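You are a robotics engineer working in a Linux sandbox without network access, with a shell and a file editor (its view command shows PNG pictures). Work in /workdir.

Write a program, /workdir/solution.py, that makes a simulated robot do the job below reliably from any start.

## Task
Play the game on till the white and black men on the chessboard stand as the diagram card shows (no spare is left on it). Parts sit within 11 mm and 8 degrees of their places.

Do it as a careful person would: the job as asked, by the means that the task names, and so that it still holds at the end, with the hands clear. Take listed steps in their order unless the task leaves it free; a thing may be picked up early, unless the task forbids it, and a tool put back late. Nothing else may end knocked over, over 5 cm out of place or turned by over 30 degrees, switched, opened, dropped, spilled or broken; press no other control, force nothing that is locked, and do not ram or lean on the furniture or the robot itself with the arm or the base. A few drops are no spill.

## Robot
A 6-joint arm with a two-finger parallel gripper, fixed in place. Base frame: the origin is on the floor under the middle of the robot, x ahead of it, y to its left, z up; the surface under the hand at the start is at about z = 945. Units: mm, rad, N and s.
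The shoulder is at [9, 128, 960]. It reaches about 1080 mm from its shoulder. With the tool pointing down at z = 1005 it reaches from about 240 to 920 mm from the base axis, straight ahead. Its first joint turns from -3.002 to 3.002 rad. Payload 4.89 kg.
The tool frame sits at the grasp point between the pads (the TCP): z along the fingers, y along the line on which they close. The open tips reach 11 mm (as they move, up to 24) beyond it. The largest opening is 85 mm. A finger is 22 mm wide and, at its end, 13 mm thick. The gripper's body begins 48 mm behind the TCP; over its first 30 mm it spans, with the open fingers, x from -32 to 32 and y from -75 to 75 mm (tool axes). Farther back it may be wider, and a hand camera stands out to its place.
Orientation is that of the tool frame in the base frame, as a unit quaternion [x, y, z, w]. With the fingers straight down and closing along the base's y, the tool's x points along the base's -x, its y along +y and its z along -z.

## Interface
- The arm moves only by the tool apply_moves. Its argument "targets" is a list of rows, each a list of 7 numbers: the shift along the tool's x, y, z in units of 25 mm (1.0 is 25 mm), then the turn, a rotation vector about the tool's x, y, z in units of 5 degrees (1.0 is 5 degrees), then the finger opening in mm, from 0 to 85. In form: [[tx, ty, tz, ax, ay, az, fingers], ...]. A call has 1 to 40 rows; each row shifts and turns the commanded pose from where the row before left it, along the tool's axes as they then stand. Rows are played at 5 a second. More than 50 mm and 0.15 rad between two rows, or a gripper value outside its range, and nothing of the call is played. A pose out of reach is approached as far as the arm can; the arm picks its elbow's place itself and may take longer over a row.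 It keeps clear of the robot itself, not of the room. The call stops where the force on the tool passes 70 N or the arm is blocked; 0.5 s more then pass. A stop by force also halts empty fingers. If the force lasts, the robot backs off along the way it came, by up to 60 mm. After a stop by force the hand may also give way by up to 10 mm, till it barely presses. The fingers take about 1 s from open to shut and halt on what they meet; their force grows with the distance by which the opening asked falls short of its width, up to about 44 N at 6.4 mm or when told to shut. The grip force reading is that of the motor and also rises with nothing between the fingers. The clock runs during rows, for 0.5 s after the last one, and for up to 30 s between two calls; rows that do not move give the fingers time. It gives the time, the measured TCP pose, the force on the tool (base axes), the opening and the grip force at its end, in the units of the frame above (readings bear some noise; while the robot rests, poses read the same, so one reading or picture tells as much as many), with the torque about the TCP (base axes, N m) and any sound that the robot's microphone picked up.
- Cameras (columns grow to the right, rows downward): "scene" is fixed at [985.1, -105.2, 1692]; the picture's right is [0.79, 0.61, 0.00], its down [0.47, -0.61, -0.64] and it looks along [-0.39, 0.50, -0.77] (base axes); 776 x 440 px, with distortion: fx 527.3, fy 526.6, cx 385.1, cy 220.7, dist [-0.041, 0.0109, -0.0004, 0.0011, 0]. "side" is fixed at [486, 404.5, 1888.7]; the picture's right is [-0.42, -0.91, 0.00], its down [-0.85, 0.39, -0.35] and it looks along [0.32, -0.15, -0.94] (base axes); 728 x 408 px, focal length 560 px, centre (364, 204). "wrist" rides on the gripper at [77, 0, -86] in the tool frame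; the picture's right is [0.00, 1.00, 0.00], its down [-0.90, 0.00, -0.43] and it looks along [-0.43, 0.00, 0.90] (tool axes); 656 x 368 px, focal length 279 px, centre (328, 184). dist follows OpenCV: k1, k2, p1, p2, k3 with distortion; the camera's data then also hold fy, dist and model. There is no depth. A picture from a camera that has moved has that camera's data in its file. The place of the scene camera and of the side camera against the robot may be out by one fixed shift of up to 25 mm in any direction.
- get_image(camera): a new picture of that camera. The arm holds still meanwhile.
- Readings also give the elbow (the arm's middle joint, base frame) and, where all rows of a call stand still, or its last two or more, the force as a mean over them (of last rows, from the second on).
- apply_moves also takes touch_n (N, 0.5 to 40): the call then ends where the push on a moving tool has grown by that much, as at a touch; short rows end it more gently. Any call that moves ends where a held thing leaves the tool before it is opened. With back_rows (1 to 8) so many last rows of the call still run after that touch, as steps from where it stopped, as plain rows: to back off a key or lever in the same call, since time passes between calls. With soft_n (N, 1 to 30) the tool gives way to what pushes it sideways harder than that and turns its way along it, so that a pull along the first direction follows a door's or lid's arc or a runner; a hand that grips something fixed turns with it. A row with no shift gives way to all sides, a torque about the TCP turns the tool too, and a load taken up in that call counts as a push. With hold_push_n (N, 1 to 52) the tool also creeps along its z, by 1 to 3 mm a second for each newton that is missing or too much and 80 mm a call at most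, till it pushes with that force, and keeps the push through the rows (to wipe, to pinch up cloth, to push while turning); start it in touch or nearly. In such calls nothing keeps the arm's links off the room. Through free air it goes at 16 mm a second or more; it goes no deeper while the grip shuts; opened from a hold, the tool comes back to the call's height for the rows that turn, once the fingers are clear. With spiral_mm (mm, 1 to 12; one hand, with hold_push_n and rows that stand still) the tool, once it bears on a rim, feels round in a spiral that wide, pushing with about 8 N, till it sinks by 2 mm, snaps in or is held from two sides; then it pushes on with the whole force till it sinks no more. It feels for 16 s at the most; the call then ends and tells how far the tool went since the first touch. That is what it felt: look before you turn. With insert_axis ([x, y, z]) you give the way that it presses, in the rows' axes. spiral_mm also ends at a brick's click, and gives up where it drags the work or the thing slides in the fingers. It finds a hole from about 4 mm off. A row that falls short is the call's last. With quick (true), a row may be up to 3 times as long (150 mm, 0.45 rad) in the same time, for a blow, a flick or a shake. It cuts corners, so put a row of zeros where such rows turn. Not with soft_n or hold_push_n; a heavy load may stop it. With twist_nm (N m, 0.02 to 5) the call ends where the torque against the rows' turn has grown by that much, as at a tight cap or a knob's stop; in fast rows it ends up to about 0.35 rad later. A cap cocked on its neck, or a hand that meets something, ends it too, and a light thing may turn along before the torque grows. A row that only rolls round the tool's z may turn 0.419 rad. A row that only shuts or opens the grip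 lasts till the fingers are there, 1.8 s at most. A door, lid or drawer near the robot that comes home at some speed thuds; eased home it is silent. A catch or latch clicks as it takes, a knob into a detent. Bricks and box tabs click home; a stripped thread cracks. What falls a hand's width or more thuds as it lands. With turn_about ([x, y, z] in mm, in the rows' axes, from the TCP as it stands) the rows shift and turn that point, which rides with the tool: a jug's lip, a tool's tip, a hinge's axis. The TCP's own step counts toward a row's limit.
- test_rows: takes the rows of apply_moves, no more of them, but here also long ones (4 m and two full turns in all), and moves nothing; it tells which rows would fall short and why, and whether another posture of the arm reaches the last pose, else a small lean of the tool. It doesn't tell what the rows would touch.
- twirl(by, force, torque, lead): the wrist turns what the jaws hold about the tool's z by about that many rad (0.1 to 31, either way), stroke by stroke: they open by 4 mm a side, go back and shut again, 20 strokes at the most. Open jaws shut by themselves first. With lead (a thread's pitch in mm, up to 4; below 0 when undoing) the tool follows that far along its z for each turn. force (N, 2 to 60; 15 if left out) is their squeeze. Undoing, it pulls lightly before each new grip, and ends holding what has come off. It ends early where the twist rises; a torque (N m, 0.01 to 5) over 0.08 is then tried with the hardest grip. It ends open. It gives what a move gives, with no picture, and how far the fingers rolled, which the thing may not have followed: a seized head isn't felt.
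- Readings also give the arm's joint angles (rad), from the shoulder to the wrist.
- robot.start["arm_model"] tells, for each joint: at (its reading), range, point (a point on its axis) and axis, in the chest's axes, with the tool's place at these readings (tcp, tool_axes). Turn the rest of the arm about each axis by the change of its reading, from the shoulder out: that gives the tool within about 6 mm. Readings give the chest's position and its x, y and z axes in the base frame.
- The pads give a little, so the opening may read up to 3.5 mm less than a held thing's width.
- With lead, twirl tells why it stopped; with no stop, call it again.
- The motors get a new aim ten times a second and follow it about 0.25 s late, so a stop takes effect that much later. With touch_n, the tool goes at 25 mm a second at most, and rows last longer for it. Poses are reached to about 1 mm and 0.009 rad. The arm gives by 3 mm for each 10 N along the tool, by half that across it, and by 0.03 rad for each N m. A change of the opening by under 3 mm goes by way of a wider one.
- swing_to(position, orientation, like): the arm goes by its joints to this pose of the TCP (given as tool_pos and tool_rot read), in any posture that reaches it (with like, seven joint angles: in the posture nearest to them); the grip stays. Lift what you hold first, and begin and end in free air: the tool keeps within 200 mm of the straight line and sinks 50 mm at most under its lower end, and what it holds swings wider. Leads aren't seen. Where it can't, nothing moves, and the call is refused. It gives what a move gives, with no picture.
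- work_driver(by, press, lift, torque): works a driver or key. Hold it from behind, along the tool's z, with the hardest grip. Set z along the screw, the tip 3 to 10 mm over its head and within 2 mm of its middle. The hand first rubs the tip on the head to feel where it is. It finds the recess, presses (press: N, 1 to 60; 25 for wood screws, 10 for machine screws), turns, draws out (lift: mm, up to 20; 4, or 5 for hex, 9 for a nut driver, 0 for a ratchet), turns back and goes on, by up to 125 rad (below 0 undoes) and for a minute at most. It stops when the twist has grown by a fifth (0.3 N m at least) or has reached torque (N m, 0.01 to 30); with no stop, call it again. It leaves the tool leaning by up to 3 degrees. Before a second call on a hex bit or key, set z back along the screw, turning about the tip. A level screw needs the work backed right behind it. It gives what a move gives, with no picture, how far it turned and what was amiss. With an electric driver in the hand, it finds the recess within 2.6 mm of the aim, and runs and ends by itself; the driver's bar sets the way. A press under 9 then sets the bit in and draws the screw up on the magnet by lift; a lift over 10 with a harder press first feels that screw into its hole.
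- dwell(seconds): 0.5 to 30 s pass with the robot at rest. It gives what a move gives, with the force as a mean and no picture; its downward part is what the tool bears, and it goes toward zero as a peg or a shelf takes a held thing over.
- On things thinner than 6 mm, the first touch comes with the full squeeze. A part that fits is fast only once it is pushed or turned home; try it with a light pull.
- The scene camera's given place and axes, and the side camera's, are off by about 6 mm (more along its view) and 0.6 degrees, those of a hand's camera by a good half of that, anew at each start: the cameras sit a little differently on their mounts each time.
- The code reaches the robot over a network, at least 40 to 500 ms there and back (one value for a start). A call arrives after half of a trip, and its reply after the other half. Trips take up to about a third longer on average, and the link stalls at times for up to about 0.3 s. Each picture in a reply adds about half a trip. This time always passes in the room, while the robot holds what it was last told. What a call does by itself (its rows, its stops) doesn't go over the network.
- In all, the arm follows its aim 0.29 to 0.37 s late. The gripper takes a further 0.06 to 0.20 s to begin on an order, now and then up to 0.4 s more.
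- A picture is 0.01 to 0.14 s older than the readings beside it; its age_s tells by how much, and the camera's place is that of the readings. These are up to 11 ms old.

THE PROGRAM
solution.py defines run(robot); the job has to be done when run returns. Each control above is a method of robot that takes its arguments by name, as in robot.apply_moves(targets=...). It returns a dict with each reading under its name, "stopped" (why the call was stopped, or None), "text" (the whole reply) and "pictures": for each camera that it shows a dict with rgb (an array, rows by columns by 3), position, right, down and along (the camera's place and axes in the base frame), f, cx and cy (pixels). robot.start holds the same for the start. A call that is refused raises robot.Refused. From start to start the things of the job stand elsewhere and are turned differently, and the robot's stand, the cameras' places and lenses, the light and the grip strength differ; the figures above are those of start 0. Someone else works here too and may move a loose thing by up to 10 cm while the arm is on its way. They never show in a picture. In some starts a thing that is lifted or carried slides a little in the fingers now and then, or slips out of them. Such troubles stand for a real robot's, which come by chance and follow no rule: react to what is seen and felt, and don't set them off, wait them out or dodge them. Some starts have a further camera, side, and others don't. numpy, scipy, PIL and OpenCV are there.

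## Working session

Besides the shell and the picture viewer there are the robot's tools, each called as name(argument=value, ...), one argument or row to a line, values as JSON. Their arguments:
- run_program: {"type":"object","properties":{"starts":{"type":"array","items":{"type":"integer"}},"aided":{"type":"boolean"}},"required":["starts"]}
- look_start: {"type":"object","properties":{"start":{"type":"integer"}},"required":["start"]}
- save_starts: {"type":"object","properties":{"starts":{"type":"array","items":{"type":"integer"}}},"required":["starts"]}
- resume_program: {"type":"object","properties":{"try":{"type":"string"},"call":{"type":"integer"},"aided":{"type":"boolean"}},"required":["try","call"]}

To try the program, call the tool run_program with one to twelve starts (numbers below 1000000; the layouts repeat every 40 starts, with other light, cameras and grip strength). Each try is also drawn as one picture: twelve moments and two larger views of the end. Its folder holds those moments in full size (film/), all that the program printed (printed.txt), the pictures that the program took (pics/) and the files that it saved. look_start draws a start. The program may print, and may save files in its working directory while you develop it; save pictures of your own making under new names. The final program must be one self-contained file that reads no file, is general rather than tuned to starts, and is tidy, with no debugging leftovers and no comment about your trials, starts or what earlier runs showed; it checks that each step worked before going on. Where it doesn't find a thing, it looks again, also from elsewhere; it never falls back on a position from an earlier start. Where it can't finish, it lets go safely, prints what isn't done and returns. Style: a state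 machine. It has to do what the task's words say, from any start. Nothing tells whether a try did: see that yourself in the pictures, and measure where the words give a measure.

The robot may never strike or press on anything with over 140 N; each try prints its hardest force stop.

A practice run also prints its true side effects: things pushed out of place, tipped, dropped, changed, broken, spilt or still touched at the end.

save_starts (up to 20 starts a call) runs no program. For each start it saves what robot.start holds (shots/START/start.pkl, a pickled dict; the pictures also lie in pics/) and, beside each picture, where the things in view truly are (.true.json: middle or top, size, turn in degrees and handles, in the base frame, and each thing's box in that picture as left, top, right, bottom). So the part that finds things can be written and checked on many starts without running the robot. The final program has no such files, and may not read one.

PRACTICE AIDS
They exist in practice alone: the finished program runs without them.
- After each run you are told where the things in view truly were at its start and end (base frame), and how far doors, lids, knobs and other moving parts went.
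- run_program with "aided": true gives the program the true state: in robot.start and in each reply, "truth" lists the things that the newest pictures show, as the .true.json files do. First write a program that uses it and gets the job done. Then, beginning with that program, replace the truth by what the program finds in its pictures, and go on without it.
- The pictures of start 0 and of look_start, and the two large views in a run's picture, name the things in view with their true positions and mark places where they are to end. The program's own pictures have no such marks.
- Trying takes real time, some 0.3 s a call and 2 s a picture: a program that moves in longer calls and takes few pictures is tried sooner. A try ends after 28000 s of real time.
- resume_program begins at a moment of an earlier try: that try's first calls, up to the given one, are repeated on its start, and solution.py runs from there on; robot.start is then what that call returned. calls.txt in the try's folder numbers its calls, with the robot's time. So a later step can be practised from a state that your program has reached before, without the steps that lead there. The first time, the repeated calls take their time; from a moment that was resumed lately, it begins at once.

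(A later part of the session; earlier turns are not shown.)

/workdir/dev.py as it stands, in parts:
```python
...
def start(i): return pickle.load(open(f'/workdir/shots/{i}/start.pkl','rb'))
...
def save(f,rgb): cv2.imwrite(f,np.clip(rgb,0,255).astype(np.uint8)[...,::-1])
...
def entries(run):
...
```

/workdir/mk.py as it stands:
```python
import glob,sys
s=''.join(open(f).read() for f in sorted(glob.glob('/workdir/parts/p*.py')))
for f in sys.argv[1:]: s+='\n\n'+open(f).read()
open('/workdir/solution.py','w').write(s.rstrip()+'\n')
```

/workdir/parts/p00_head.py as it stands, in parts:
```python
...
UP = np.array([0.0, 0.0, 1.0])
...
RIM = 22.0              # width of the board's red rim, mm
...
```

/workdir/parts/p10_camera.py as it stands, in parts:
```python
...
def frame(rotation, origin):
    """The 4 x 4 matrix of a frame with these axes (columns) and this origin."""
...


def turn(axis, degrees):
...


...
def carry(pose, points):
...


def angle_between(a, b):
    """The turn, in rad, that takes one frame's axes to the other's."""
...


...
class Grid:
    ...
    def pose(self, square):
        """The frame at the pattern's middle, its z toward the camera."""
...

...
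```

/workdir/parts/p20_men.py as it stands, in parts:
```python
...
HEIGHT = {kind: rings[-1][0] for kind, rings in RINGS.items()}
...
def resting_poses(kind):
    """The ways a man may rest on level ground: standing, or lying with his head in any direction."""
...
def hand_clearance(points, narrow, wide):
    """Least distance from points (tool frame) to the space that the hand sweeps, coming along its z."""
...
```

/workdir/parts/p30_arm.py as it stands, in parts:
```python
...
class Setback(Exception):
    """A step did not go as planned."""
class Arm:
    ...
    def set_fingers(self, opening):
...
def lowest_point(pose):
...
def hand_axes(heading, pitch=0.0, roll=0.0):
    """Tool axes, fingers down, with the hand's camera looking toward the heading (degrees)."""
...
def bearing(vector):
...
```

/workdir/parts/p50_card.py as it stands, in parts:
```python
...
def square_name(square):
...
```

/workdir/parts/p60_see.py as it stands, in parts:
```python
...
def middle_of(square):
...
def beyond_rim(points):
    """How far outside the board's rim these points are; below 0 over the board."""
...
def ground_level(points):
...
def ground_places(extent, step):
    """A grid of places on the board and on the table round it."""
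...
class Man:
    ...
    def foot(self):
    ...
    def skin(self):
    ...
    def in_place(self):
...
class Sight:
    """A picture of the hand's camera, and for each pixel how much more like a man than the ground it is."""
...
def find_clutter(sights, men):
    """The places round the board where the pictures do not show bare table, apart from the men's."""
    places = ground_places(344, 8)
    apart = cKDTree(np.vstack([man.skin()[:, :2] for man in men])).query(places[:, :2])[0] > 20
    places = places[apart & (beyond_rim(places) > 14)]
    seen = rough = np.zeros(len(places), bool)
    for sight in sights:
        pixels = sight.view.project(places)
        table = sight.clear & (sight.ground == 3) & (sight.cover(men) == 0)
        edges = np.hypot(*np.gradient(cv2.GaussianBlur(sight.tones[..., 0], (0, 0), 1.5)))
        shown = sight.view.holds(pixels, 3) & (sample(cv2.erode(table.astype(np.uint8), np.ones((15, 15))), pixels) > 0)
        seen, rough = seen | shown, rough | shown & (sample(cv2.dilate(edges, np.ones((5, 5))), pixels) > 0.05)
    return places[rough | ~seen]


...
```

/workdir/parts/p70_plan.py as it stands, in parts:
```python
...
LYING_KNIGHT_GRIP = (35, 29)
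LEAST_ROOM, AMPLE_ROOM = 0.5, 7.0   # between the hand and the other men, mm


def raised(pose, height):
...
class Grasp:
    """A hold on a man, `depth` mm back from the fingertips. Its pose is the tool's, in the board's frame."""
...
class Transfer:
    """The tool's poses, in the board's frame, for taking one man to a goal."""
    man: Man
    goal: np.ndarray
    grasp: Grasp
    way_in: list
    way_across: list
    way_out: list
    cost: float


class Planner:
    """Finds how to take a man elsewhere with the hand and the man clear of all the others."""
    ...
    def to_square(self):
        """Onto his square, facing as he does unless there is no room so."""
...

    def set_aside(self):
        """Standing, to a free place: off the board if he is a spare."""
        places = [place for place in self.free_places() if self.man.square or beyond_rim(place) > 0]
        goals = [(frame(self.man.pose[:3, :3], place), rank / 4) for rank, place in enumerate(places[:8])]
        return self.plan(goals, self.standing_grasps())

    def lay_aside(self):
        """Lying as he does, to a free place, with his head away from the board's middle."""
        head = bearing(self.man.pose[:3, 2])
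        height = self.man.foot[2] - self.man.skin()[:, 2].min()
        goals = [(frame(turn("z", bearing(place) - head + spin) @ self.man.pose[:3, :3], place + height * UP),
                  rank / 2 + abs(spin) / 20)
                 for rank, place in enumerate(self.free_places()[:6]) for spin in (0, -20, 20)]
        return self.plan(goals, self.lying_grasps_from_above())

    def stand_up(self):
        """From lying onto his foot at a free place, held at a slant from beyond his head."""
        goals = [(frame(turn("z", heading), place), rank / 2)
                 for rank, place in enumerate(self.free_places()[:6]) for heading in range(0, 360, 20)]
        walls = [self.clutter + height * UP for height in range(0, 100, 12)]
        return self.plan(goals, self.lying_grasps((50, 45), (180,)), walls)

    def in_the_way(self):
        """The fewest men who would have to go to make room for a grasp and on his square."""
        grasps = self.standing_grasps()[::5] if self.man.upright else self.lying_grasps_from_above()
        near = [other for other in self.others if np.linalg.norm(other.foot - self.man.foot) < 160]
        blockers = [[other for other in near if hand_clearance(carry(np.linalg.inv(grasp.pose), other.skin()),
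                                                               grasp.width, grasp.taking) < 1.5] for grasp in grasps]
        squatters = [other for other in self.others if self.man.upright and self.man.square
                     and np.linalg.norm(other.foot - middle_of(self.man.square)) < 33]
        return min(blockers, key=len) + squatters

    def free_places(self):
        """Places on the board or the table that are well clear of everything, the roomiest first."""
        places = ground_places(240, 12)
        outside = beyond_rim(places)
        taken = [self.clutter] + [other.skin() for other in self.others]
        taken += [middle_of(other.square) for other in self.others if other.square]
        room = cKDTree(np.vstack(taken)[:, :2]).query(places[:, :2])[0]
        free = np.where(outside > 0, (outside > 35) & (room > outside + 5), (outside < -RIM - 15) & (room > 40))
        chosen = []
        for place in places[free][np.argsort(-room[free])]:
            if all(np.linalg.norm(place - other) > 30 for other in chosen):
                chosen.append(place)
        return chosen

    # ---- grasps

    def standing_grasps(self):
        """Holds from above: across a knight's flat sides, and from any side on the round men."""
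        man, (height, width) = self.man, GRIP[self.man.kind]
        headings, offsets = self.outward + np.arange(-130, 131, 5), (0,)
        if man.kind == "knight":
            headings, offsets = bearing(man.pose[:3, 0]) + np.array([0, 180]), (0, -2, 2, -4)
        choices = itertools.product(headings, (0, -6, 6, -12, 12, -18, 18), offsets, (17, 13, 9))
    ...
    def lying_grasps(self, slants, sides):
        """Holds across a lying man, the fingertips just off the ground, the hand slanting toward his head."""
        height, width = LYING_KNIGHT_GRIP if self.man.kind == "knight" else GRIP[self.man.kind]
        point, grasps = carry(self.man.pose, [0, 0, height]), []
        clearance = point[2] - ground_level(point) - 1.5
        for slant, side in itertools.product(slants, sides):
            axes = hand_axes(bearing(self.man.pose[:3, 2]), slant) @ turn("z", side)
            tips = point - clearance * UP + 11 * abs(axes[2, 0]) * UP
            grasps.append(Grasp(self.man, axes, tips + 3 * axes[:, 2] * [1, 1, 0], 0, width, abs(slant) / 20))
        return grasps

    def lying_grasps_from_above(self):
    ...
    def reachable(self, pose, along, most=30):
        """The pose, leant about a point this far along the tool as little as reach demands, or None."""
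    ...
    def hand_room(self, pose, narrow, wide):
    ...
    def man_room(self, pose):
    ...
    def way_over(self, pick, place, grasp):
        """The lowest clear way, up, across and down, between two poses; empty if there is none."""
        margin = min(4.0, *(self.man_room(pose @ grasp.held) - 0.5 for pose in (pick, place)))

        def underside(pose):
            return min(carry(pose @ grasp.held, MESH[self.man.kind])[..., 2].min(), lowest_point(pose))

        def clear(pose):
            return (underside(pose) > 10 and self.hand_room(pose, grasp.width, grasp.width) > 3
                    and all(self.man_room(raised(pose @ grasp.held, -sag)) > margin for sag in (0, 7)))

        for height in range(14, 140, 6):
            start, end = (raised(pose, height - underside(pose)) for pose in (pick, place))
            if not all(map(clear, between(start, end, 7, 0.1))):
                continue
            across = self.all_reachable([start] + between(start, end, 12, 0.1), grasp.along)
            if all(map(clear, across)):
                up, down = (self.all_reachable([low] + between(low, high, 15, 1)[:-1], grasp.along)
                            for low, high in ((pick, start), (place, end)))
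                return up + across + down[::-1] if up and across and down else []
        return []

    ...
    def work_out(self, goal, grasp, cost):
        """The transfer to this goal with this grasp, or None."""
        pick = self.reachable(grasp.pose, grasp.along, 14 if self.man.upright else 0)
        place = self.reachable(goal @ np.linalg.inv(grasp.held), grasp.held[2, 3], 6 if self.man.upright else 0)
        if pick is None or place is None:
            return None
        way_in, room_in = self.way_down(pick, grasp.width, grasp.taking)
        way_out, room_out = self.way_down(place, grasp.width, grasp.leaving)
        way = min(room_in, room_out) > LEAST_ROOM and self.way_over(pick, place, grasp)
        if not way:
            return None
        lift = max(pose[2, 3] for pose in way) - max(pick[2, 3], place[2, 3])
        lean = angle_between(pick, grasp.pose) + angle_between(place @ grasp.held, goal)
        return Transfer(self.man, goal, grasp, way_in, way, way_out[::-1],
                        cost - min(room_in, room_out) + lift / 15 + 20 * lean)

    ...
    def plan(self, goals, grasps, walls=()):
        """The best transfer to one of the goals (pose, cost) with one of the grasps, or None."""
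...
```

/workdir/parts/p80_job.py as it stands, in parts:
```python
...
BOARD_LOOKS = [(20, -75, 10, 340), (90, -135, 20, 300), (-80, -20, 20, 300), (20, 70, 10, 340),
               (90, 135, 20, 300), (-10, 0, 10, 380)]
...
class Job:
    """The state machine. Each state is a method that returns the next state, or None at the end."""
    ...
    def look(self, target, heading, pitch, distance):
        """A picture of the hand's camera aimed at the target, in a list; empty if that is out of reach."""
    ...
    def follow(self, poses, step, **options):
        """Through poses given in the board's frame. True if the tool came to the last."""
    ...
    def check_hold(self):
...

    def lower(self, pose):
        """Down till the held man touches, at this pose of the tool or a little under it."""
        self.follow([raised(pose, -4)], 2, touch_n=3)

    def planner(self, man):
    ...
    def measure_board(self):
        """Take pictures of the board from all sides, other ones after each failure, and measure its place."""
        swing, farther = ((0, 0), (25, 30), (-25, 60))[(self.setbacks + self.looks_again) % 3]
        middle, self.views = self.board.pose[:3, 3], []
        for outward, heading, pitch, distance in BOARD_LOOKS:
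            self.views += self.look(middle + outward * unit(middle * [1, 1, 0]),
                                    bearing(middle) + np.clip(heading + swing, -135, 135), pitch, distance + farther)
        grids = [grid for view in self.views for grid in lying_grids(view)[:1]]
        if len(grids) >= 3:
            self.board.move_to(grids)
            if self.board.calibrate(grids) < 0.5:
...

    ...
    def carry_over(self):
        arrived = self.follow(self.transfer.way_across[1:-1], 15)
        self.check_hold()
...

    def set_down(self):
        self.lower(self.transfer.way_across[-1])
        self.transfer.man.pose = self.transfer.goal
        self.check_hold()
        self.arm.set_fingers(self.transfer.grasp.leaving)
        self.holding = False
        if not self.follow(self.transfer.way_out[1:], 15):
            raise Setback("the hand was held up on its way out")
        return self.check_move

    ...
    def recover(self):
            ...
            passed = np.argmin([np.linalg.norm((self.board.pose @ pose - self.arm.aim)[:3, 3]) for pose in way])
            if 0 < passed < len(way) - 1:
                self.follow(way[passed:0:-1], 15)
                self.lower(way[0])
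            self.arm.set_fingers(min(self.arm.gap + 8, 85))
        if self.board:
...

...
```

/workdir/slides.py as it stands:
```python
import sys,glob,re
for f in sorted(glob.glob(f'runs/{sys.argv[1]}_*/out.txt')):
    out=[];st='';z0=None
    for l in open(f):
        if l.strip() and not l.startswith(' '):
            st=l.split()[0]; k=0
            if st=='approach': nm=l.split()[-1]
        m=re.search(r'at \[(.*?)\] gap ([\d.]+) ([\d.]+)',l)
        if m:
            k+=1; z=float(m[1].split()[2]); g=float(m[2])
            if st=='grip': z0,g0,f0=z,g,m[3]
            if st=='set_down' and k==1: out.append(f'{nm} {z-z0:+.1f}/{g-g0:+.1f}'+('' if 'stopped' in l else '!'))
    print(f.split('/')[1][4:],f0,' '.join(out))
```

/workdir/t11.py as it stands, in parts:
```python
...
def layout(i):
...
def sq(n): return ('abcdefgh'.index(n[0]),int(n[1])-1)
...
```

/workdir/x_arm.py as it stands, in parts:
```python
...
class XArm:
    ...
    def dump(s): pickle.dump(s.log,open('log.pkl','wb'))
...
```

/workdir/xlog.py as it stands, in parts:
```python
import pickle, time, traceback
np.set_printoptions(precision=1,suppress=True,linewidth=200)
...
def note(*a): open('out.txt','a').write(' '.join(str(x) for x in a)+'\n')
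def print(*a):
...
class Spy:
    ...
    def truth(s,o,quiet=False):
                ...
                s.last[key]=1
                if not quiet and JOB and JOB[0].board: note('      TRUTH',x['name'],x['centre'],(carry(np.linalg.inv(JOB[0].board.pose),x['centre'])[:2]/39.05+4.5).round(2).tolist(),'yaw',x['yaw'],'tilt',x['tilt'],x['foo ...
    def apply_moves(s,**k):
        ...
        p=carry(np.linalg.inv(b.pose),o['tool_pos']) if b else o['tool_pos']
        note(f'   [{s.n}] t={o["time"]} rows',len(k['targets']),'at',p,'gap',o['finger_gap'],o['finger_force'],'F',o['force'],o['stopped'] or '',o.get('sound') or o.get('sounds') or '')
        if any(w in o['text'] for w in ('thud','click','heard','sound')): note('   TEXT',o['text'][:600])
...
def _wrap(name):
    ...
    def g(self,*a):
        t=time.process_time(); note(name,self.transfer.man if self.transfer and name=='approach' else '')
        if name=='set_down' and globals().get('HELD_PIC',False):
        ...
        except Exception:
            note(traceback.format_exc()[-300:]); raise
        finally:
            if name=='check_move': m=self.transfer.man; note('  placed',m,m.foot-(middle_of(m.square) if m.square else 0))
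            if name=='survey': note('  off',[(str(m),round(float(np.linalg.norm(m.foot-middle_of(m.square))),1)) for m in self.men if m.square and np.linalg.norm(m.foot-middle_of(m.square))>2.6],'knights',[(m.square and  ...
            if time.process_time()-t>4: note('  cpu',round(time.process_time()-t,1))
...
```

```bash
cd /workdir && python - <<'E'
p='/workdir/parts/p70_plan.py'; s=open(p).read()
s=s.replace('''LEAST_ROOM, AMPLE_ROOM = 0.5, 7.0   # between the hand and the other men, mm
''','''LEAST_ROOM, AMPLE_ROOM = 0.5, 7.0   # between the hand and the other men, mm
SLIDE = 28.0                        # how far a man may sink in the fingers and still be set down, mm
''')
s=s.replace('''    way_across: list
    way_out: list''','''    way_across: list
    landing: list
    way_out: list''')
s=s.replace('''        """The lowest clear way, up, across and down, between two poses; empty if there is none."""''','''        """The lowest way between two poses that is clear even if the man sinks in the fingers; or None.

        It comes in two parts: up, across and down, and then the landing, which is felt for.
        """''')
s=s.replace('''            return (underside(pose) > 10 and self.hand_room(pose, grasp.width, grasp.width) > 3
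                    and all(self.man_room(raised(pose @ grasp.held, -sag)) > margin for sag in (0, 7)))

        for height in range(14, 140, 6):''','''            sags = np.linspace(0, min(20, underside(pose) - 7), 3)
            return (underside(pose) > 10 and self.hand_room(pose, grasp.width, grasp.width) > 3
                    and all(self.man_room(raised(pose @ grasp.held, -sag)) > margin for sag in sags))

        for height in range(14, 150, 6):''')
s=s.replace('''                return up + across + down[::-1] if up and across and down else []
        return []''','''                return (up + across + down[:1:-1], down[1::-1]) if up and across and down else None
        return None''')
s=s.replace('''        way = min(room_in, room_out) > LEAST_ROOM and self.way_over(pick, place, grasp)
        if not way:
            return None
        lift = max(pose[2, 3] for pose in way) - max(pick[2, 3], place[2, 3])''','''        ways = min(room_in, room_out) > LEAST_ROOM and self.way_over(pick, place, grasp)
        if not ways:
            return None
        lift = max(pose[2, 3] for pose in ways[0]) - max(pick[2, 3], place[2, 3])''')
s=s.replace("grasp, way_in, way, way_out[::-1]","grasp, way_in, *ways, way_out[::-1]")
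open(p,'w').write(s)
p='/workdir/parts/p80_job.py'; s=open(p).read()
s=s.replace('''    def lower(self, pose):
        """Down till the held man touches, at this pose of the tool or a little under it."""
        self.follow([raised(pose, -4)], 2, touch_n=3)
''','''    def lower(self, poses):
        """Through these poses and a little on, till the held man touches. Gives how far above the last."""
        self.follow(poses[:-1] + [raised(poses[-1], -4)], 2.3, touch_n=3)
        return (self.arm.pose - self.board.pose @ poses[-1])[2, 3]
''')
s=s.replace("self.follow(self.transfer.way_across[1:-1], 15)","self.follow(self.transfer.way_across[1:], 15)")
s=s.replace('''        self.lower(self.transfer.way_across[-1])
        self.transfer.man.pose = self.transfer.goal
        self.check_hold()
        self.arm.set_fingers(self.transfer.grasp.leaving)
        self.holding = False
        if not self.follow(self.transfer.way_out[1:], 15):
            raise Setback("the hand was held up on its way out")
''','''        height = self.lower(self.transfer.landing)
        self.check_hold()
        if height > SLIDE:
            raise Setback(f"{self.transfer.man} met something above the ground")
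        self.arm.set_fingers(self.transfer.grasp.leaving)
        self.holding, self.transfer.man.pose = False, self.transfer.goal
        if not self.follow([raised(pose, max(height, 0)) for pose in self.transfer.way_out[1:]], 15):
            raise Setback("the hand was held up on its way out")
''')
s=s.replace('''            if 0 < passed < len(way) - 1:
                self.follow(way[passed:0:-1], 15)
                self.lower(way[0])
''','''            if passed:
                self.follow(way[passed:1:-1], 15)
                self.lower(way[1::-1])
''')
open(p,'w').write(s)
E
python t11.py 0 10
cat > t13.py <<'E'
from t11 import *
es,pal=entries('013_start10'); es=es[-6:]; b0=es[-1][2]; men0=es[-1][3]
clutter=find_clutter([Sight(e[1],b0) for e in es],men0)
pickle.dump(clutter,open('v/clutter.pkl','wb'))
rng=np.random.default_rng(int(sys.argv[2]))
chain,b,men=layout(int(sys.argv[1]))
def desc(T):
    g=T.grasp
    return f'goal {T.goal[:3,3].round()} up {T.goal[2,2]:.2f} cost {T.cost:.1f} n {len(T.way_across)} top {max(p[2,3] for p in T.way_across):.0f} tilt {np.degrees(np.arccos(-T.way_in[-1][2,2])):.0f}->{np.degrees(np.arccos(-T.landing[-1][2,2])):.0f} low {lowest_point(T.way_in[-1]):.1f} turn {np.degrees(angle_between(T.way_in[-1],T.landing[-1])):.0f}'
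for name in 'g8 b1 e7 f1 e1 h1 d1'.split():
    m=next(m for m in men if m.square==sq(name)); home=m.pose
    tree=cKDTree(np.vstack([o.skin() for o in men if o is not m]))
    while True:
        att=resting_poses(m.kind); m.pose=frame(np.eye(3),[*rng.uniform(-150,150,2),0])@att[rng.integers(1,len(att))]
        if tree.query(m.skin())[0].min()>1 and beyond_rim(m.skin()).max()<0: break
    print(m,m.foot.round(),round(bearing(m.pose[:3,2])))
    for step in range(4):
        t=time.time(); P=Planner(chain,b,m,men,clutter,[])
        T=P.to_square() if m.upright else (P.stand_up() or P.lay_aside())
        if not T: print('   none',[str(x) for x in P.in_the_way()],round(time.time()-t)); break
        print('   ',desc(T),round(time.time()-t),'s',flush=True); m.pose=T.goal
        if m.in_place(): break
    m.pose=home
E
(python t13.py 0 1 > /tmp/a.txt & python t13.py 19 2 > /tmp/b.txt; wait); cat /tmp/a.txt /tmp/b.txt
```

```text
0 789 g8 r4.3 l88 t10/10 s0 d17 2s | b1 r3.5 l86 t0/0 s0 d17 1s | e7 r2.3 l14 t0/0 s0 d9 3s | f1 r6.9 l44 t6/0 s0 d13 4s | f8 r6.4 l45 t8/4 s0 d13 4s | e1 r6.8 l14 t6/0 s0 d17 2s | h1 r6.1 l122 t0/0 s0 d13 3s | a7 r7.0 l14 t6/0 s0 d17 2s
10 715 g8 r4.1 l86 t0/0 s0 d17 1s | b1 r3.5 l86 t0/0 s0 d17 1s | e7 r2.3 l14 t0/0 s0 d9 3s | f1 r7.0 l44 t6/0 s0 d13 3s | f8 r6.8 l44 t12/0 s0 d17 3s | e1 r6.9 l14 t6/0 s0 d17 3s | h1 r5.2 l122 t0/0 s0 d17 3s | a7 r7.0 l14 t6/0 s0 d17 2s
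the black knight for g8 [135. -56.  15.] 100
    goal [-216.    0.   -3.] up -0.14 cost -0.1 n 46 top 124 tilt 8->8 low 0.3 turn 80 3 s
    goal [-216.    0.   -3.] up -0.14 cost -4.9 n 6 top 39 tilt 0->0 low -17.7 turn 0 0 s
    goal [-216.    0.   -3.] up -0.14 cost -4.9 n 6 top 39 tilt 0->0 low -17.7 turn 0 0 s
    goal [-216.    0.   -3.] up -0.14 cost -4.9 n 6 top 39 tilt 0->0 low -17.7 turn 0 0 s
the white knight for b1 [67. 12. 15.] -60
   none ['the white knight for f3'] 0
the black pawn for e7 [   5. -115.   15.] 140
   none ['the white pawn for c2'] 0
the white bishop for f1 [113.  -8.  15.] -60
   none ['the white pawn for h2'] 0
the white king for e1 [-105.   -5.   16.] 120
    goal [-216.    0.   -2.] up -0.09 cost -5.1 n 16 top 42 tilt 16->16 low 0.9 turn 60 1 s
    goal [-216.    0.   -2.] up -0.09 cost -4.9 n 6 top 40 tilt 0->0 low -17.1 turn 0 0 s
    goal [-216.    0.   -2.] up -0.09 cost -4.9 n 6 top 40 tilt 0->0 low -17.1 turn 0 0 s
    goal [-216.    0.   -2.] up -0.09 cost -4.9 n 6 top 40 tilt 0->0 low -17.1 turn 0 0 s
the white rook for h1 [-86.  99.  15.] -100
   none ['the black pawn for c5'] 0
the white queen for d1 [ -24. -118.   16.] 120
   none ['the white pawn for d4'] 0
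the black knight for g8 [-33. -94.  15.] 120
   none ['the white pawn for b2', 'the white pawn for c2', 'the white king for e1'] 0
the white knight for b1 [109. -19.  15.] 60
    goal [-216.    0.   -3.] up -0.14 cost -1.3 n 44 top 111 tilt 0->0 low 0.3 turn 120 4 s
    goal [-216.    0.   -3.] up -0.14 cost -4.9 n 6 top 39 tilt 0->0 low -17.7 turn 0 0 s
    goal [-216.    0.   -3.] up -0.14 cost -4.9 n 6 top 39 tilt 0->0 low -17.7 turn 0 1 s
    goal [-216.    0.   -3.] up -0.14 cost -4.9 n 6 top 39 tilt 0->0 low -17.7 turn 0 1 s
the black pawn for e7 [118.  34.  15.] 20
    goal [-216.    0.   -3.] up -0.15 cost 3.9 n 50 top 114 tilt 16->16 low 1.0 turn 160 2 s
    goal [-216.    0.   -3.] up -0.15 cost -4.9 n 6 top 40 tilt 0->0 low -17.0 turn 0 0 s
    goal [-216.    0.   -3.] up -0.15 cost -4.9 n 6 top 40 tilt 0->0 low -17.0 turn 0 1 s
    goal [-216.    0.   -3.] up -0.15 cost -4.9 n 6 top 40 tilt 0->0 low -17.0 turn 0 1 s
the white bishop for f1 [ 61. -13.  15.] 80
    goal [-216.    0.   -3.] up -0.11 cost -1.3 n 42 top 112 tilt 0->0 low 1.0 turn 100 2 s
    goal [-216.    0.   -3.] up -0.11 cost -4.9 n 6 top 40 tilt 0->0 low -17.0 turn 0 1 s
    goal [-216.    0.   -3.] up -0.11 cost -4.9 n 6 top 40 tilt 0->0 low -17.0 turn 0 1 s
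    goal [-216.    0.   -3.] up -0.11 cost -4.9 n 6 top 40 tilt 0->0 low -17.0 turn 0 1 s
the white king for e1 [101. -34.  16.] -40
   none ['the white pawn for h2'] 0
the white rook for h1 [145. -16.  15.] 80
    goal [-216.    0.   -3.] up -0.09 cost 3.2 n 49 top 112 tilt 0->0 low 0.9 turn 100 4 s
    goal [-216.    0.   -3.] up -0.09 cost -4.9 n 6 top 40 tilt 0->0 low -17.1 turn 0 1 s
    goal [-216.    0.   -3.] up -0.09 cost -4.9 n 6 top 40 tilt 0->0 low -17.1 turn 0 1 s
    goal [-216.    0.   -3.] up -0.09 cost -4.9 n 6 top 40 tilt 0->0 low -17.1 turn 0 1 s
the white queen for d1 [-135.  -33.   16.] 100
    goal [-216.    0.   -2.] up -0.06 cost -2.1 n 17 top 41 tilt 8->8 low 0.8 turn 80 1 s
    goal [-216.    0.   -2.] up -0.06 cost -4.9 n 6 top 40 tilt 0->0 low -17.2 turn 0 1 s
    goal [-216.    0.   -2.] up -0.06 cost -4.9 n 6 top 40 tilt 0->0 low -17.2 turn 0 1 s
    goal [-216.    0.   -2.] up -0.06 cost -4.9 n 6 top 40 tilt 0->0 low -17.2 turn 0 1 s
```

```bash
cd /workdir && python - <<'E'
p='/workdir/parts/p70_plan.py'; s=open(p).read()
s=s.replace("self.lying_grasps((50, 45), (180,))","self.lying_grasps((50, 45), (0,))")
a=s.index("        clearance = point[2]"); b=s.index("        return grasps\n")
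s=s[:a]+'''        below = point[2] - ground_level(point) - 1.5
        for slant, side in itertools.product(slants, sides):
            axes = hand_axes(bearing(self.man.pose[:3, 2]), slant) @ turn("z", side)
            rise, fall = abs(axes[2, 0]), -axes[2, 2]
            inset = min(11, below / (2 * rise + 1e-6))
            on_middle = point + (11 - inset) * np.sign(axes[2, 0]) * axes[:, 0]
            grasps.append(Grasp(self.man, axes, on_middle, (below - inset * rise) / fall, width, abs(slant) / 20))
'''+s[b:]
open(p,'w').write(s)
E
(python t13.py 0 1 > /tmp/a.txt & python t13.py 19 2 > /tmp/b.txt; wait); cat /tmp/a.txt /tmp/b.txt
```

```text
the black knight for g8 [135. -56.  15.] 100
    goal [-216.    0.   -3.] up -0.14 cost 0.2 n 46 top 124 tilt 8->8 low 0.3 turn 80 3 s
    goal [-216.    0.   -3.] up -0.14 cost -4.9 n 6 top 39 tilt 0->0 low -17.7 turn 0 1 s
    goal [-216.    0.   -3.] up -0.14 cost -4.9 n 6 top 39 tilt 0->0 low -17.7 turn 0 1 s
    goal [-216.    0.   -3.] up -0.14 cost -4.9 n 6 top 39 tilt 0->0 low -17.7 turn 0 0 s
the white knight for b1 [67. 12. 15.] -60
   none ['the white knight for f3'] 0
the black pawn for e7 [   5. -115.   15.] 140
   none ['the white pawn for c2'] 0
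the white bishop for f1 [113.  -8.  15.] -60
   none ['the white pawn for h2'] 0
the white king for e1 [-105.   -5.   16.] 120
    goal [-216.    0.   -2.] up -0.09 cost -4.7 n 16 top 42 tilt 16->16 low 0.9 turn 60 1 s
    goal [-216.    0.   -2.] up -0.09 cost -4.9 n 6 top 40 tilt 0->0 low -17.1 turn 0 0 s
    goal [-216.    0.   -2.] up -0.09 cost -4.9 n 6 top 40 tilt 0->0 low -17.1 turn 0 0 s
    goal [-216.    0.   -2.] up -0.09 cost -4.9 n 6 top 40 tilt 0->0 low -17.1 turn 0 0 s
the white rook for h1 [-86.  99.  15.] -100
   none ['the black pawn for c5'] 0
the white queen for d1 [ -24. -118.   16.] 120
   none ['the white pawn for d4'] 0
the black knight for g8 [-33. -94.  15.] 120
   none ['the white pawn for b2', 'the white pawn for c2', 'the white king for e1'] 0
the white knight for b1 [109. -19.  15.] 60
    goal [-216.    0.   -3.] up -0.14 cost -1.3 n 44 top 111 tilt 0->0 low 0.3 turn 120 4 s
    goal [-216.    0.   -3.] up -0.14 cost -4.9 n 6 top 39 tilt 0->0 low -17.7 turn 0 1 s
    goal [-216.    0.   -3.] up -0.14 cost -4.9 n 6 top 39 tilt 0->0 low -17.7 turn 0 1 s
    goal [-216.    0.   -3.] up -0.14 cost -4.9 n 6 top 39 tilt 0->0 low -17.7 turn 0 1 s
the black pawn for e7 [118.  34.  15.] 20
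    goal [-216.    0.   -3.] up -0.15 cost 3.9 n 50 top 114 tilt 16->16 low 1.0 turn 160 2 s
    goal [-216.    0.   -3.] up -0.15 cost -4.9 n 6 top 40 tilt 0->0 low -17.0 turn 0 1 s
    goal [-216.    0.   -3.] up -0.15 cost -4.9 n 6 top 40 tilt 0->0 low -17.0 turn 0 1 s
    goal [-216.    0.   -3.] up -0.15 cost -4.9 n 6 top 40 tilt 0->0 low -17.0 turn 0 1 s
the white bishop for f1 [ 61. -13.  15.] 80
    goal [-216.    0.   -3.] up -0.11 cost -1.3 n 42 top 112 tilt 0->0 low 1.0 turn 100 2 s
    goal [-216.    0.   -3.] up -0.11 cost -4.9 n 6 top 40 tilt 0->0 low -17.0 turn 0 1 s
    goal [-216.    0.   -3.] up -0.11 cost -4.9 n 6 top 40 tilt 0->0 low -17.0 turn 0 1 s
    goal [-216.    0.   -3.] up -0.11 cost -4.9 n 6 top 40 tilt 0->0 low -17.0 turn 0 0 s
the white king for e1 [101. -34.  16.] -40
   none ['the white pawn for h2'] 0
the white rook for h1 [145. -16.  15.] 80
    goal [-216.    0.   -3.] up -0.09 cost 3.2 n 49 top 113 tilt 8->8 low 0.9 turn 100 4 s
    goal [-216.    0.   -3.] up -0.09 cost -4.9 n 6 top 40 tilt 0->0 low -17.1 turn 0 1 s
    goal [-216.    0.   -3.] up -0.09 cost -4.9 n 6 top 40 tilt 0->0 low -17.1 turn 0 1 s
    goal [-216.    0.   -3.] up -0.09 cost -4.9 n 6 top 40 tilt 0->0 low -17.1 turn 0 0 s
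the white queen for d1 [-135.  -33.   16.] 100
    goal [-216.    0.   -2.] up -0.06 cost -2.0 n 17 top 41 tilt 8->8 low 0.8 turn 80 1 s
    goal [-216.    0.   -2.] up -0.06 cost -4.9 n 6 top 40 tilt 0->0 low -17.2 turn 0 0 s
    goal [-216.    0.   -2.] up -0.06 cost -4.9 n 6 top 40 tilt 0->0 low -17.2 turn 0 0 s
    goal [-216.    0.   -2.] up -0.06 cost -4.9 n 6 top 40 tilt 0->0 low -17.2 turn 0 0 s
```

```bash
cd /workdir && cat > t14.py <<'E'
from t11 import *
clutter=pickle.load(open('v/clutter.pkl','rb'))
chain,b,men=layout(int(sys.argv[1]))
m=next(m for m in men if m.square==sq('e7'))
m.pose=frame(np.eye(3),[-216,0,-18])@resting_poses('pawn')[10]; print(m.pose)
P=Planner(chain,b,m,men,clutter,[])
print(np.array(P.free_places()))
print(P.stand_up())
for g in P.lying_grasps((50,45),(0,)):
    print(g.pose,P.hand_room(g.pose,g.width,g.taking),lowest_point(g.pose),P.reachable(g.pose,g.along,0) is not None)
    pts=(P.obstacles-g.pose[:3,3])@g.pose[:3,:3]; d=np.array([hand_clearance(p[None],g.width,g.taking) for p in pts]); print(P.obstacles[d<1][:10],pts[d<1][:10])
im=np.zeros((700,700,3),np.uint8)
for p in clutter: cv2.circle(im,(int(350+p[0]),int(350-p[1])),3,(255,255,255),-1)
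for p in P.free_places(): cv2.circle(im,(int(350+p[0]),int(350-p[1])),5,(0,255,0),-1)
for o in men: cv2.circle(im,(int(350+o.foot[0]),int(350-o.foot[1])),15,(255,0,0),1)
save('v/c.png',im)
E
python t14.py 19
```

```text
[[  -0.     -0.15   -0.99 -216.  ]
 [  -1.     -0.      0.      0.  ]
 [  -0.      0.99   -0.15   -2.87]
 [   0.      0.      0.      1.  ]]
[[-216.    0.  -18.]
 [-240.   36.  -18.]
 [-228.  -36.  -18.]
 [-240.   72.  -18.]
 [-240.  -84.  -18.]
 [-240. -120.  -18.]
 [-228.  108.  -18.]
 [ 132.    0.    0.]
 [ -24.  228.  -18.]
 [-132.  -12.    0.]
 [  48.  216.  -18.]
 [  12.  216.  -18.]
 [  84.   24.    0.]
 [-132.   24.    0.]
 [-216. -144.  -18.]
 [ 120.   36.    0.]
 [ 120.  -36.    0.]
 [-108.  -36.    0.]
 [  48.   36.    0.]
 [   0.  -72.    0.]
 [ -72.  -36.    0.]]
None
[[   0.64   -0.      0.77 -279.07]
 [  -0.     -1.     -0.      0.  ]
 [   0.77    0.     -0.64    7.66]
 [   0.      0.      0.      1.  ]] -24.9559585311101 -16.839508085979425 True
[[-336.  -40.   18.]
 [-336.  -32.   18.]
 [-336.  -24.   18.]
 [-328.  -48.   30.]
 [-344.  -40.   30.]
 [-336.  -40.   30.]
 [-328.  -40.   30.]
 [-320.  -40.   30.]
 [-344.  -32.   30.]
 [-336.  -32.   30.]] [[-28.67  40.   -50.26]
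 [-28.67  32.   -50.26]
 [-28.67  24.   -50.26]
 [-14.34  48.   -51.85]
 [-24.62  40.   -64.1 ]
 [-19.48  40.   -57.97]
 [-14.34  40.   -51.85]
 [ -9.19  40.   -45.72]
 [-24.62  32.   -64.1 ]
 [-19.48  32.   -57.97]]
[[   0.71   -0.      0.71 -277.96]
 [  -0.     -1.     -0.      0.  ]
 [   0.71    0.     -0.71    8.58]
 [   0.      0.      0.      1.  ]] -25.780926773797844 -16.87348023864491 True
[[-344.  -40.   30.]
 [-336.  -40.   30.]
 [-328.  -40.   30.]
 [-320.  -40.   30.]
 [-344.  -32.   30.]
 [-336.  -32.   30.]
 [-328.  -32.   30.]
 [-344.  -24.   30.]
 [-336.  -24.   30.]
 [-344.  -16.   30.]] [[-31.55  40.   -61.84]
 [-25.89  40.   -56.18]
 [-20.24  40.   -50.53]
 [-14.58  40.   -44.87]
 [-31.55  32.   -61.84]
 [-25.89  32.   -56.18]
 [-20.24  32.   -50.53]
 [-31.55  24.   -61.84]
 [-25.89  24.   -56.18]
 [-31.55  16.   -61.84]]
```

View /workdir/v/c.png

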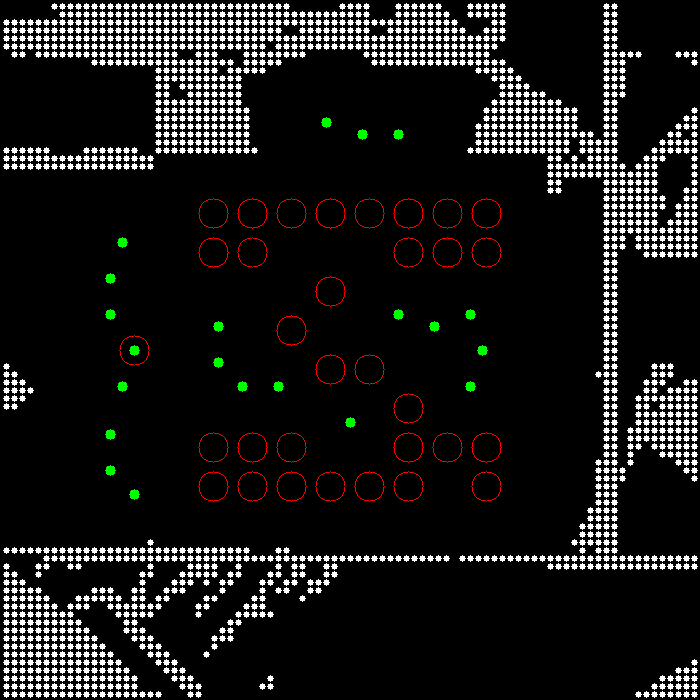

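```bash
cd /workdir && python - <<'E'
p='/workdir/parts/p70_plan.py'; s=open(p).read()
a=s.index("    def set_aside"); b=s.index("    def in_the_way")
s=s[:a]+'''    def set_aside(self):
        """Standing, to a free place: off the board if he is a spare."""
        table, board = self.free_places()
        places = board + table if self.man.square else table
        goals = [(frame(self.man.pose[:3, :3], place), rank / 2) for rank, place in enumerate(places)]
        return self.plan(goals, self.standing_grasps())

    def lay_aside(self):
        """Lying as he does, to a free place on the table, with his head away from the board."""
        head = bearing(self.man.pose[:3, 2])
        height = self.man.foot[2] - self.man.skin()[:, 2].min()
        goals = [(frame(turn("z", bearing(place) - head + spin) @ self.man.pose[:3, :3], place + height * UP),
                  rank / 2 + abs(spin) / 20)
                 for rank, place in enumerate(self.free_places()[0]) for spin in (0, -20, 20)]
        return self.plan(goals, self.lying_grasps_from_above())

    def stand_up(self):
        """From lying onto his foot at a free place, held at a slant from beyond his head."""
        table, board = self.free_places()
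        goals = [(frame(turn("z", heading), place), np.linalg.norm(place - self.man.foot) / 50)
                 for place in table + board for heading in range(0, 360, 15)]
        walls = [self.clutter + height * UP for height in range(0, 100, 12)]
        return self.plan(goals, self.lying_grasps((50, 45), (0,)), walls)

'''+s[b:]
a=s.index("    def free_places"); b=s.index("    # ---- grasps")
s=s[:a]+'''    def free_places(self):
        """A few places on the table, and a few on the board, that are well clear of everything."""
        places = ground_places(240, 12)
        taken = [other.skin() for other in self.others]
        taken += [middle_of(other.square) for other in self.others if other.square]
        from_men, from_clutter = (cKDTree(points[:, :2]).query(places[:, :2])[0]
                                  for points in (np.vstack(taken), self.clutter))
        outside, room = beyond_rim(places), np.minimum(from_men, from_clutter - 45)
        chosen = [], []
        for few, usable in zip(chosen, ((outside > 30) & (outside < 55), outside < -RIM - 15)):
            for k in np.argsort(-room):
                if usable[k] and room[k] > 38 and all(np.linalg.norm(places[k] - other) > 30 for other in few):
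                    few.append(places[k])
        return [few[:5] for few in chosen]

'''+s[b:]
open(p,'w').write(s)
p='/workdir/parts/p60_see.py'; s=open(p).read()
s=s.replace("ground_places(344, 8)","ground_places(424, 8)")
open(p,'w').write(s)
p='/workdir/parts/p80_job.py'; s=open(p).read()
s=s.replace('''        for outward, heading, pitch, distance in BOARD_LOOKS:
''','''        for man in [man for man in self.men if not man.upright][:2]:
            head = carry(self.board.pose @ man.pose, [0, 0, HEIGHT[man.kind]])
            for heading in (-50, 50):
                self.views += self.look(head, bearing(head) + heading + swing, 15, 300 + farther)
        for outward, heading, pitch, distance in BOARD_LOOKS:
''')
open(p,'w').write(s)
p='/workdir/t13.py'; s=open(p).read()
s=s.replace("pickle.dump(clutter","clutter=clutter[~((clutter[:,0]<-250)&(clutter[:,1]>-180)&(clutter[:,1]<170))]\npickle.dump(clutter")
open(p,'w').write(s)
E
(python t13.py 0 1 > /tmp/a.txt & python t13.py 19 2 > /tmp/b.txt; wait); cat /tmp/a.txt /tmp/b.txt
```

```text
the black knight for g8 [135. -56.  15.] 100
    goal [-228.    0.   -3.] up -0.14 cost 0.2 n 47 top 124 tilt 8->8 low 0.3 turn 80 3 s
    goal [-228.    0.  -18.] up 1.00 cost -1.1 n 39 top 74 tilt 45->53 low -17.3 turn 180 6 s
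    goal [ 98. 137.   0.] up 1.00 cost 10.0 n 46 top 177 tilt 6->10 low 28.3 turn 4 9 s
the white knight for b1 [67. 12. 15.] -60
   none ['the white knight for f3'] 0
the black pawn for e7 [   5. -115.   15.] 140
   none ['the white pawn for c2'] 0
the white bishop for f1 [113.  -8.  15.] -60
   none ['the white pawn for h2'] 0
the white king for e1 [-105.   -5.   16.] 120
    goal [-228.    0.   -2.] up -0.09 cost -4.7 n 17 top 42 tilt 16->16 low 0.9 turn 60 1 s
    goal [-228.    0.  -18.] up 1.00 cost -1.5 n 37 top 106 tilt 45->50 low -16.9 turn 180 6 s
    goal [  20. -137.    0.] up 1.00 cost 0.6 n 40 top 189 tilt 0->0 low 36.4 turn 0 8 s
the white rook for h1 [-86.  99.  15.] -100
   none ['the black pawn for c5'] 0
the white queen for d1 [ -24. -118.   16.] 120
   none ['the white pawn for d4'] 1
the black knight for g8 [-33. -94.  15.] 120
   none ['the white pawn for b2', 'the white pawn for c2', 'the white king for e1'] 0
the white knight for b1 [109. -19.  15.] 60
    goal [-228.    0.   -3.] up -0.14 cost -1.3 n 45 top 111 tilt 0->0 low 0.3 turn 120 3 s
    goal [-228.    0.  -18.] up 1.00 cost -1.5 n 35 top 68 tilt 45->53 low -17.3 turn 170 6 s
    goal [ -98. -137.    0.] up 1.00 cost 5.4 n 28 top 158 tilt 6->6 low 28.3 turn 0 4 s
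the black pawn for e7 [118.  34.  15.] 20
    goal [-228.    0.   -3.] up -0.15 cost 3.9 n 51 top 114 tilt 16->16 low 1.0 turn 160 2 s
    goal [-228.    0.  -18.] up 1.00 cost -1.5 n 37 top 86 tilt 45->53 low -16.9 turn 180 5 s
    goal [20. 98.  0.] up 1.00 cost -1.0 n 35 top 146 tilt 0->0 low 17.5 turn 0 10 s
the white bishop for f1 [ 61. -13.  15.] 80
    goal [-228.    0.   -3.] up -0.11 cost -1.3 n 43 top 112 tilt 0->0 low 1.0 turn 100 3 s
    goal [-228.    0.  -18.] up 1.00 cost -1.5 n 37 top 100 tilt 45->51 low -16.9 turn 180 6 s
    goal [  59. -137.    0.] up 1.00 cost 1.7 n 45 top 196 tilt nan->nan low 31.5 turn 0 10 s
the white king for e1 [101. -34.  16.] -40
   none ['the white pawn for h2'] 1
the white rook for h1 [145. -16.  15.] 80
    goal [-228.    0.   -3.] up -0.09 cost 3.2 n 50 top 113 tilt 8->8 low 0.9 turn 100 4 s
    goal [-228.    0.  -18.] up 1.00 cost -1.5 n 37 top 96 tilt 45->50 low -16.9 turn 180 5 s
    goal [ 137. -137.    0.] up 1.00 cost -1.3 n 45 top 155 tilt 0->0 low 26.4 turn 0 11 s
the white queen for d1 [-135.  -33.   16.] 100
    goal [-228.    0.   -2.] up -0.06 cost -2.0 n 17 top 41 tilt 8->8 low 0.8 turn 80 1 s
    goal [-228.    0.  -18.] up 1.00 cost -1.5 n 37 top 117 tilt 45->49 low -17.0 turn 180 7 s
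    goal [ -20. -137.    0.] up 1.00 cost 0.1 n 36 top 194 tilt 0->0 low 47.3 turn 0 7 s/workdir/t13.py:10: RuntimeWarning: invalid value encountered in arccos
  return f'goal {T.goal[:3,3].round()} up {T.goal[2,2]:.2f} cost {T.cost:.1f} n {len(T.way_across)} top {max(p[2,3] for p in T.way_across):.0f} tilt {np.degrees(np.arccos(-T.way_in[-1][2,2])):.0f}->{np.degrees(np.arccos(-T.landing[-1][2,2])):.0f} low {lowest_point(T.way_in[-1]):.1f} turn {np.degrees(angle_between(T.way_in[-1],T.landing[-1])):.0f}'
```

```bash
cd /workdir && cat > xdrop.py <<'E'
import zlib
DROP={}
_co=Job.carry_over
def _drop(self):
    if not DROP:
        rng=np.random.default_rng(zlib.crc32(self.arm.robot.start['pictures']['scene']['rgb'].tobytes())+SALT)
        DROP.update(k=int(rng.choice(WHICH)),f=rng.uniform(0.2,0.8),n=0)
    DROP['n']+=1
    if DROP['n']-1!=DROP['k']: return _co(self)
    way=self.transfer.way_across; j=max(1,int(DROP['f']*len(way)))
    note('DELIBERATE DROP of',self.transfer.man,'at',way[j][:3,3])
    self.follow(way[1:j+1],15); self.arm.opening=self.arm.gap+5; self.follow([way[j]]+way[j+1:j+3],15); self.arm.set_fingers(0)
    self.check_hold()
    return self.set_down
Job.carry_over=_drop
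_run2=run
def run(robot):
    DROP.clear(); _run2(robot)
SALT=0
WHICH=[0,1,1,3,6]
E
python - <<'E'
p='/workdir/xlog.py'; s=open(p).read()
s=s.replace("self.transfer.man if self.transfer and name=='approach' else ''","f'{self.transfer.man} from {self.transfer.man.foot} up {self.transfer.man.pose[2,2]:.1f} to {self.transfer.goal[:3,3]} up {self.transfer.goal[2,2]:.1f}' if self.transfer and name=='approach' else ''")
s=s.replace("note(traceback.format_exc()[-300:]); raise","isinstance(sys.exc_info()[1],Setback) or note(traceback.format_exc()[-900:]); raise").replace("import pickle,","import sys, pickle,")
s=s.replace("[(str(m),round(float(np.linalg.norm(m.foot-middle_of(m.square))),1)) for m in self.men if m.square and np.linalg.norm(m.foot-middle_of(m.square))>2.6],'knights',[(m.square and square_name(m.square),round(bearing((self.board.pose@m.pose)[:3,0]))) for m in self.men if m.kind=='knight']",
 "[f'{m} {m.foot}'+('' if m.upright else f' lying {bearing(m.pose[:3,2]):.0f}') for m in self.men if not m.square or not m.upright or np.linalg.norm(m.foot-middle_of(m.square))>3.5],'lost',[str(m) for m in self.lost]")
s=s.replace("(carry(np.linalg.inv(JOB[0].board.pose),x['centre'])[:2]/39.05+4.5).round(2).tolist()","carry(np.linalg.inv(JOB[0].board.pose),x['centre'])")
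s=s.replace("o['stopped'] or ''","(o['stopped'] or '')[:40]")
open(p,'w').write(s)
E
sed -i 's/nm=l.split()\[-1\]/nm=l.split()[5]/' slides.py
python mk.py xlog.py xdrop.py
```

```text
(no output)
```

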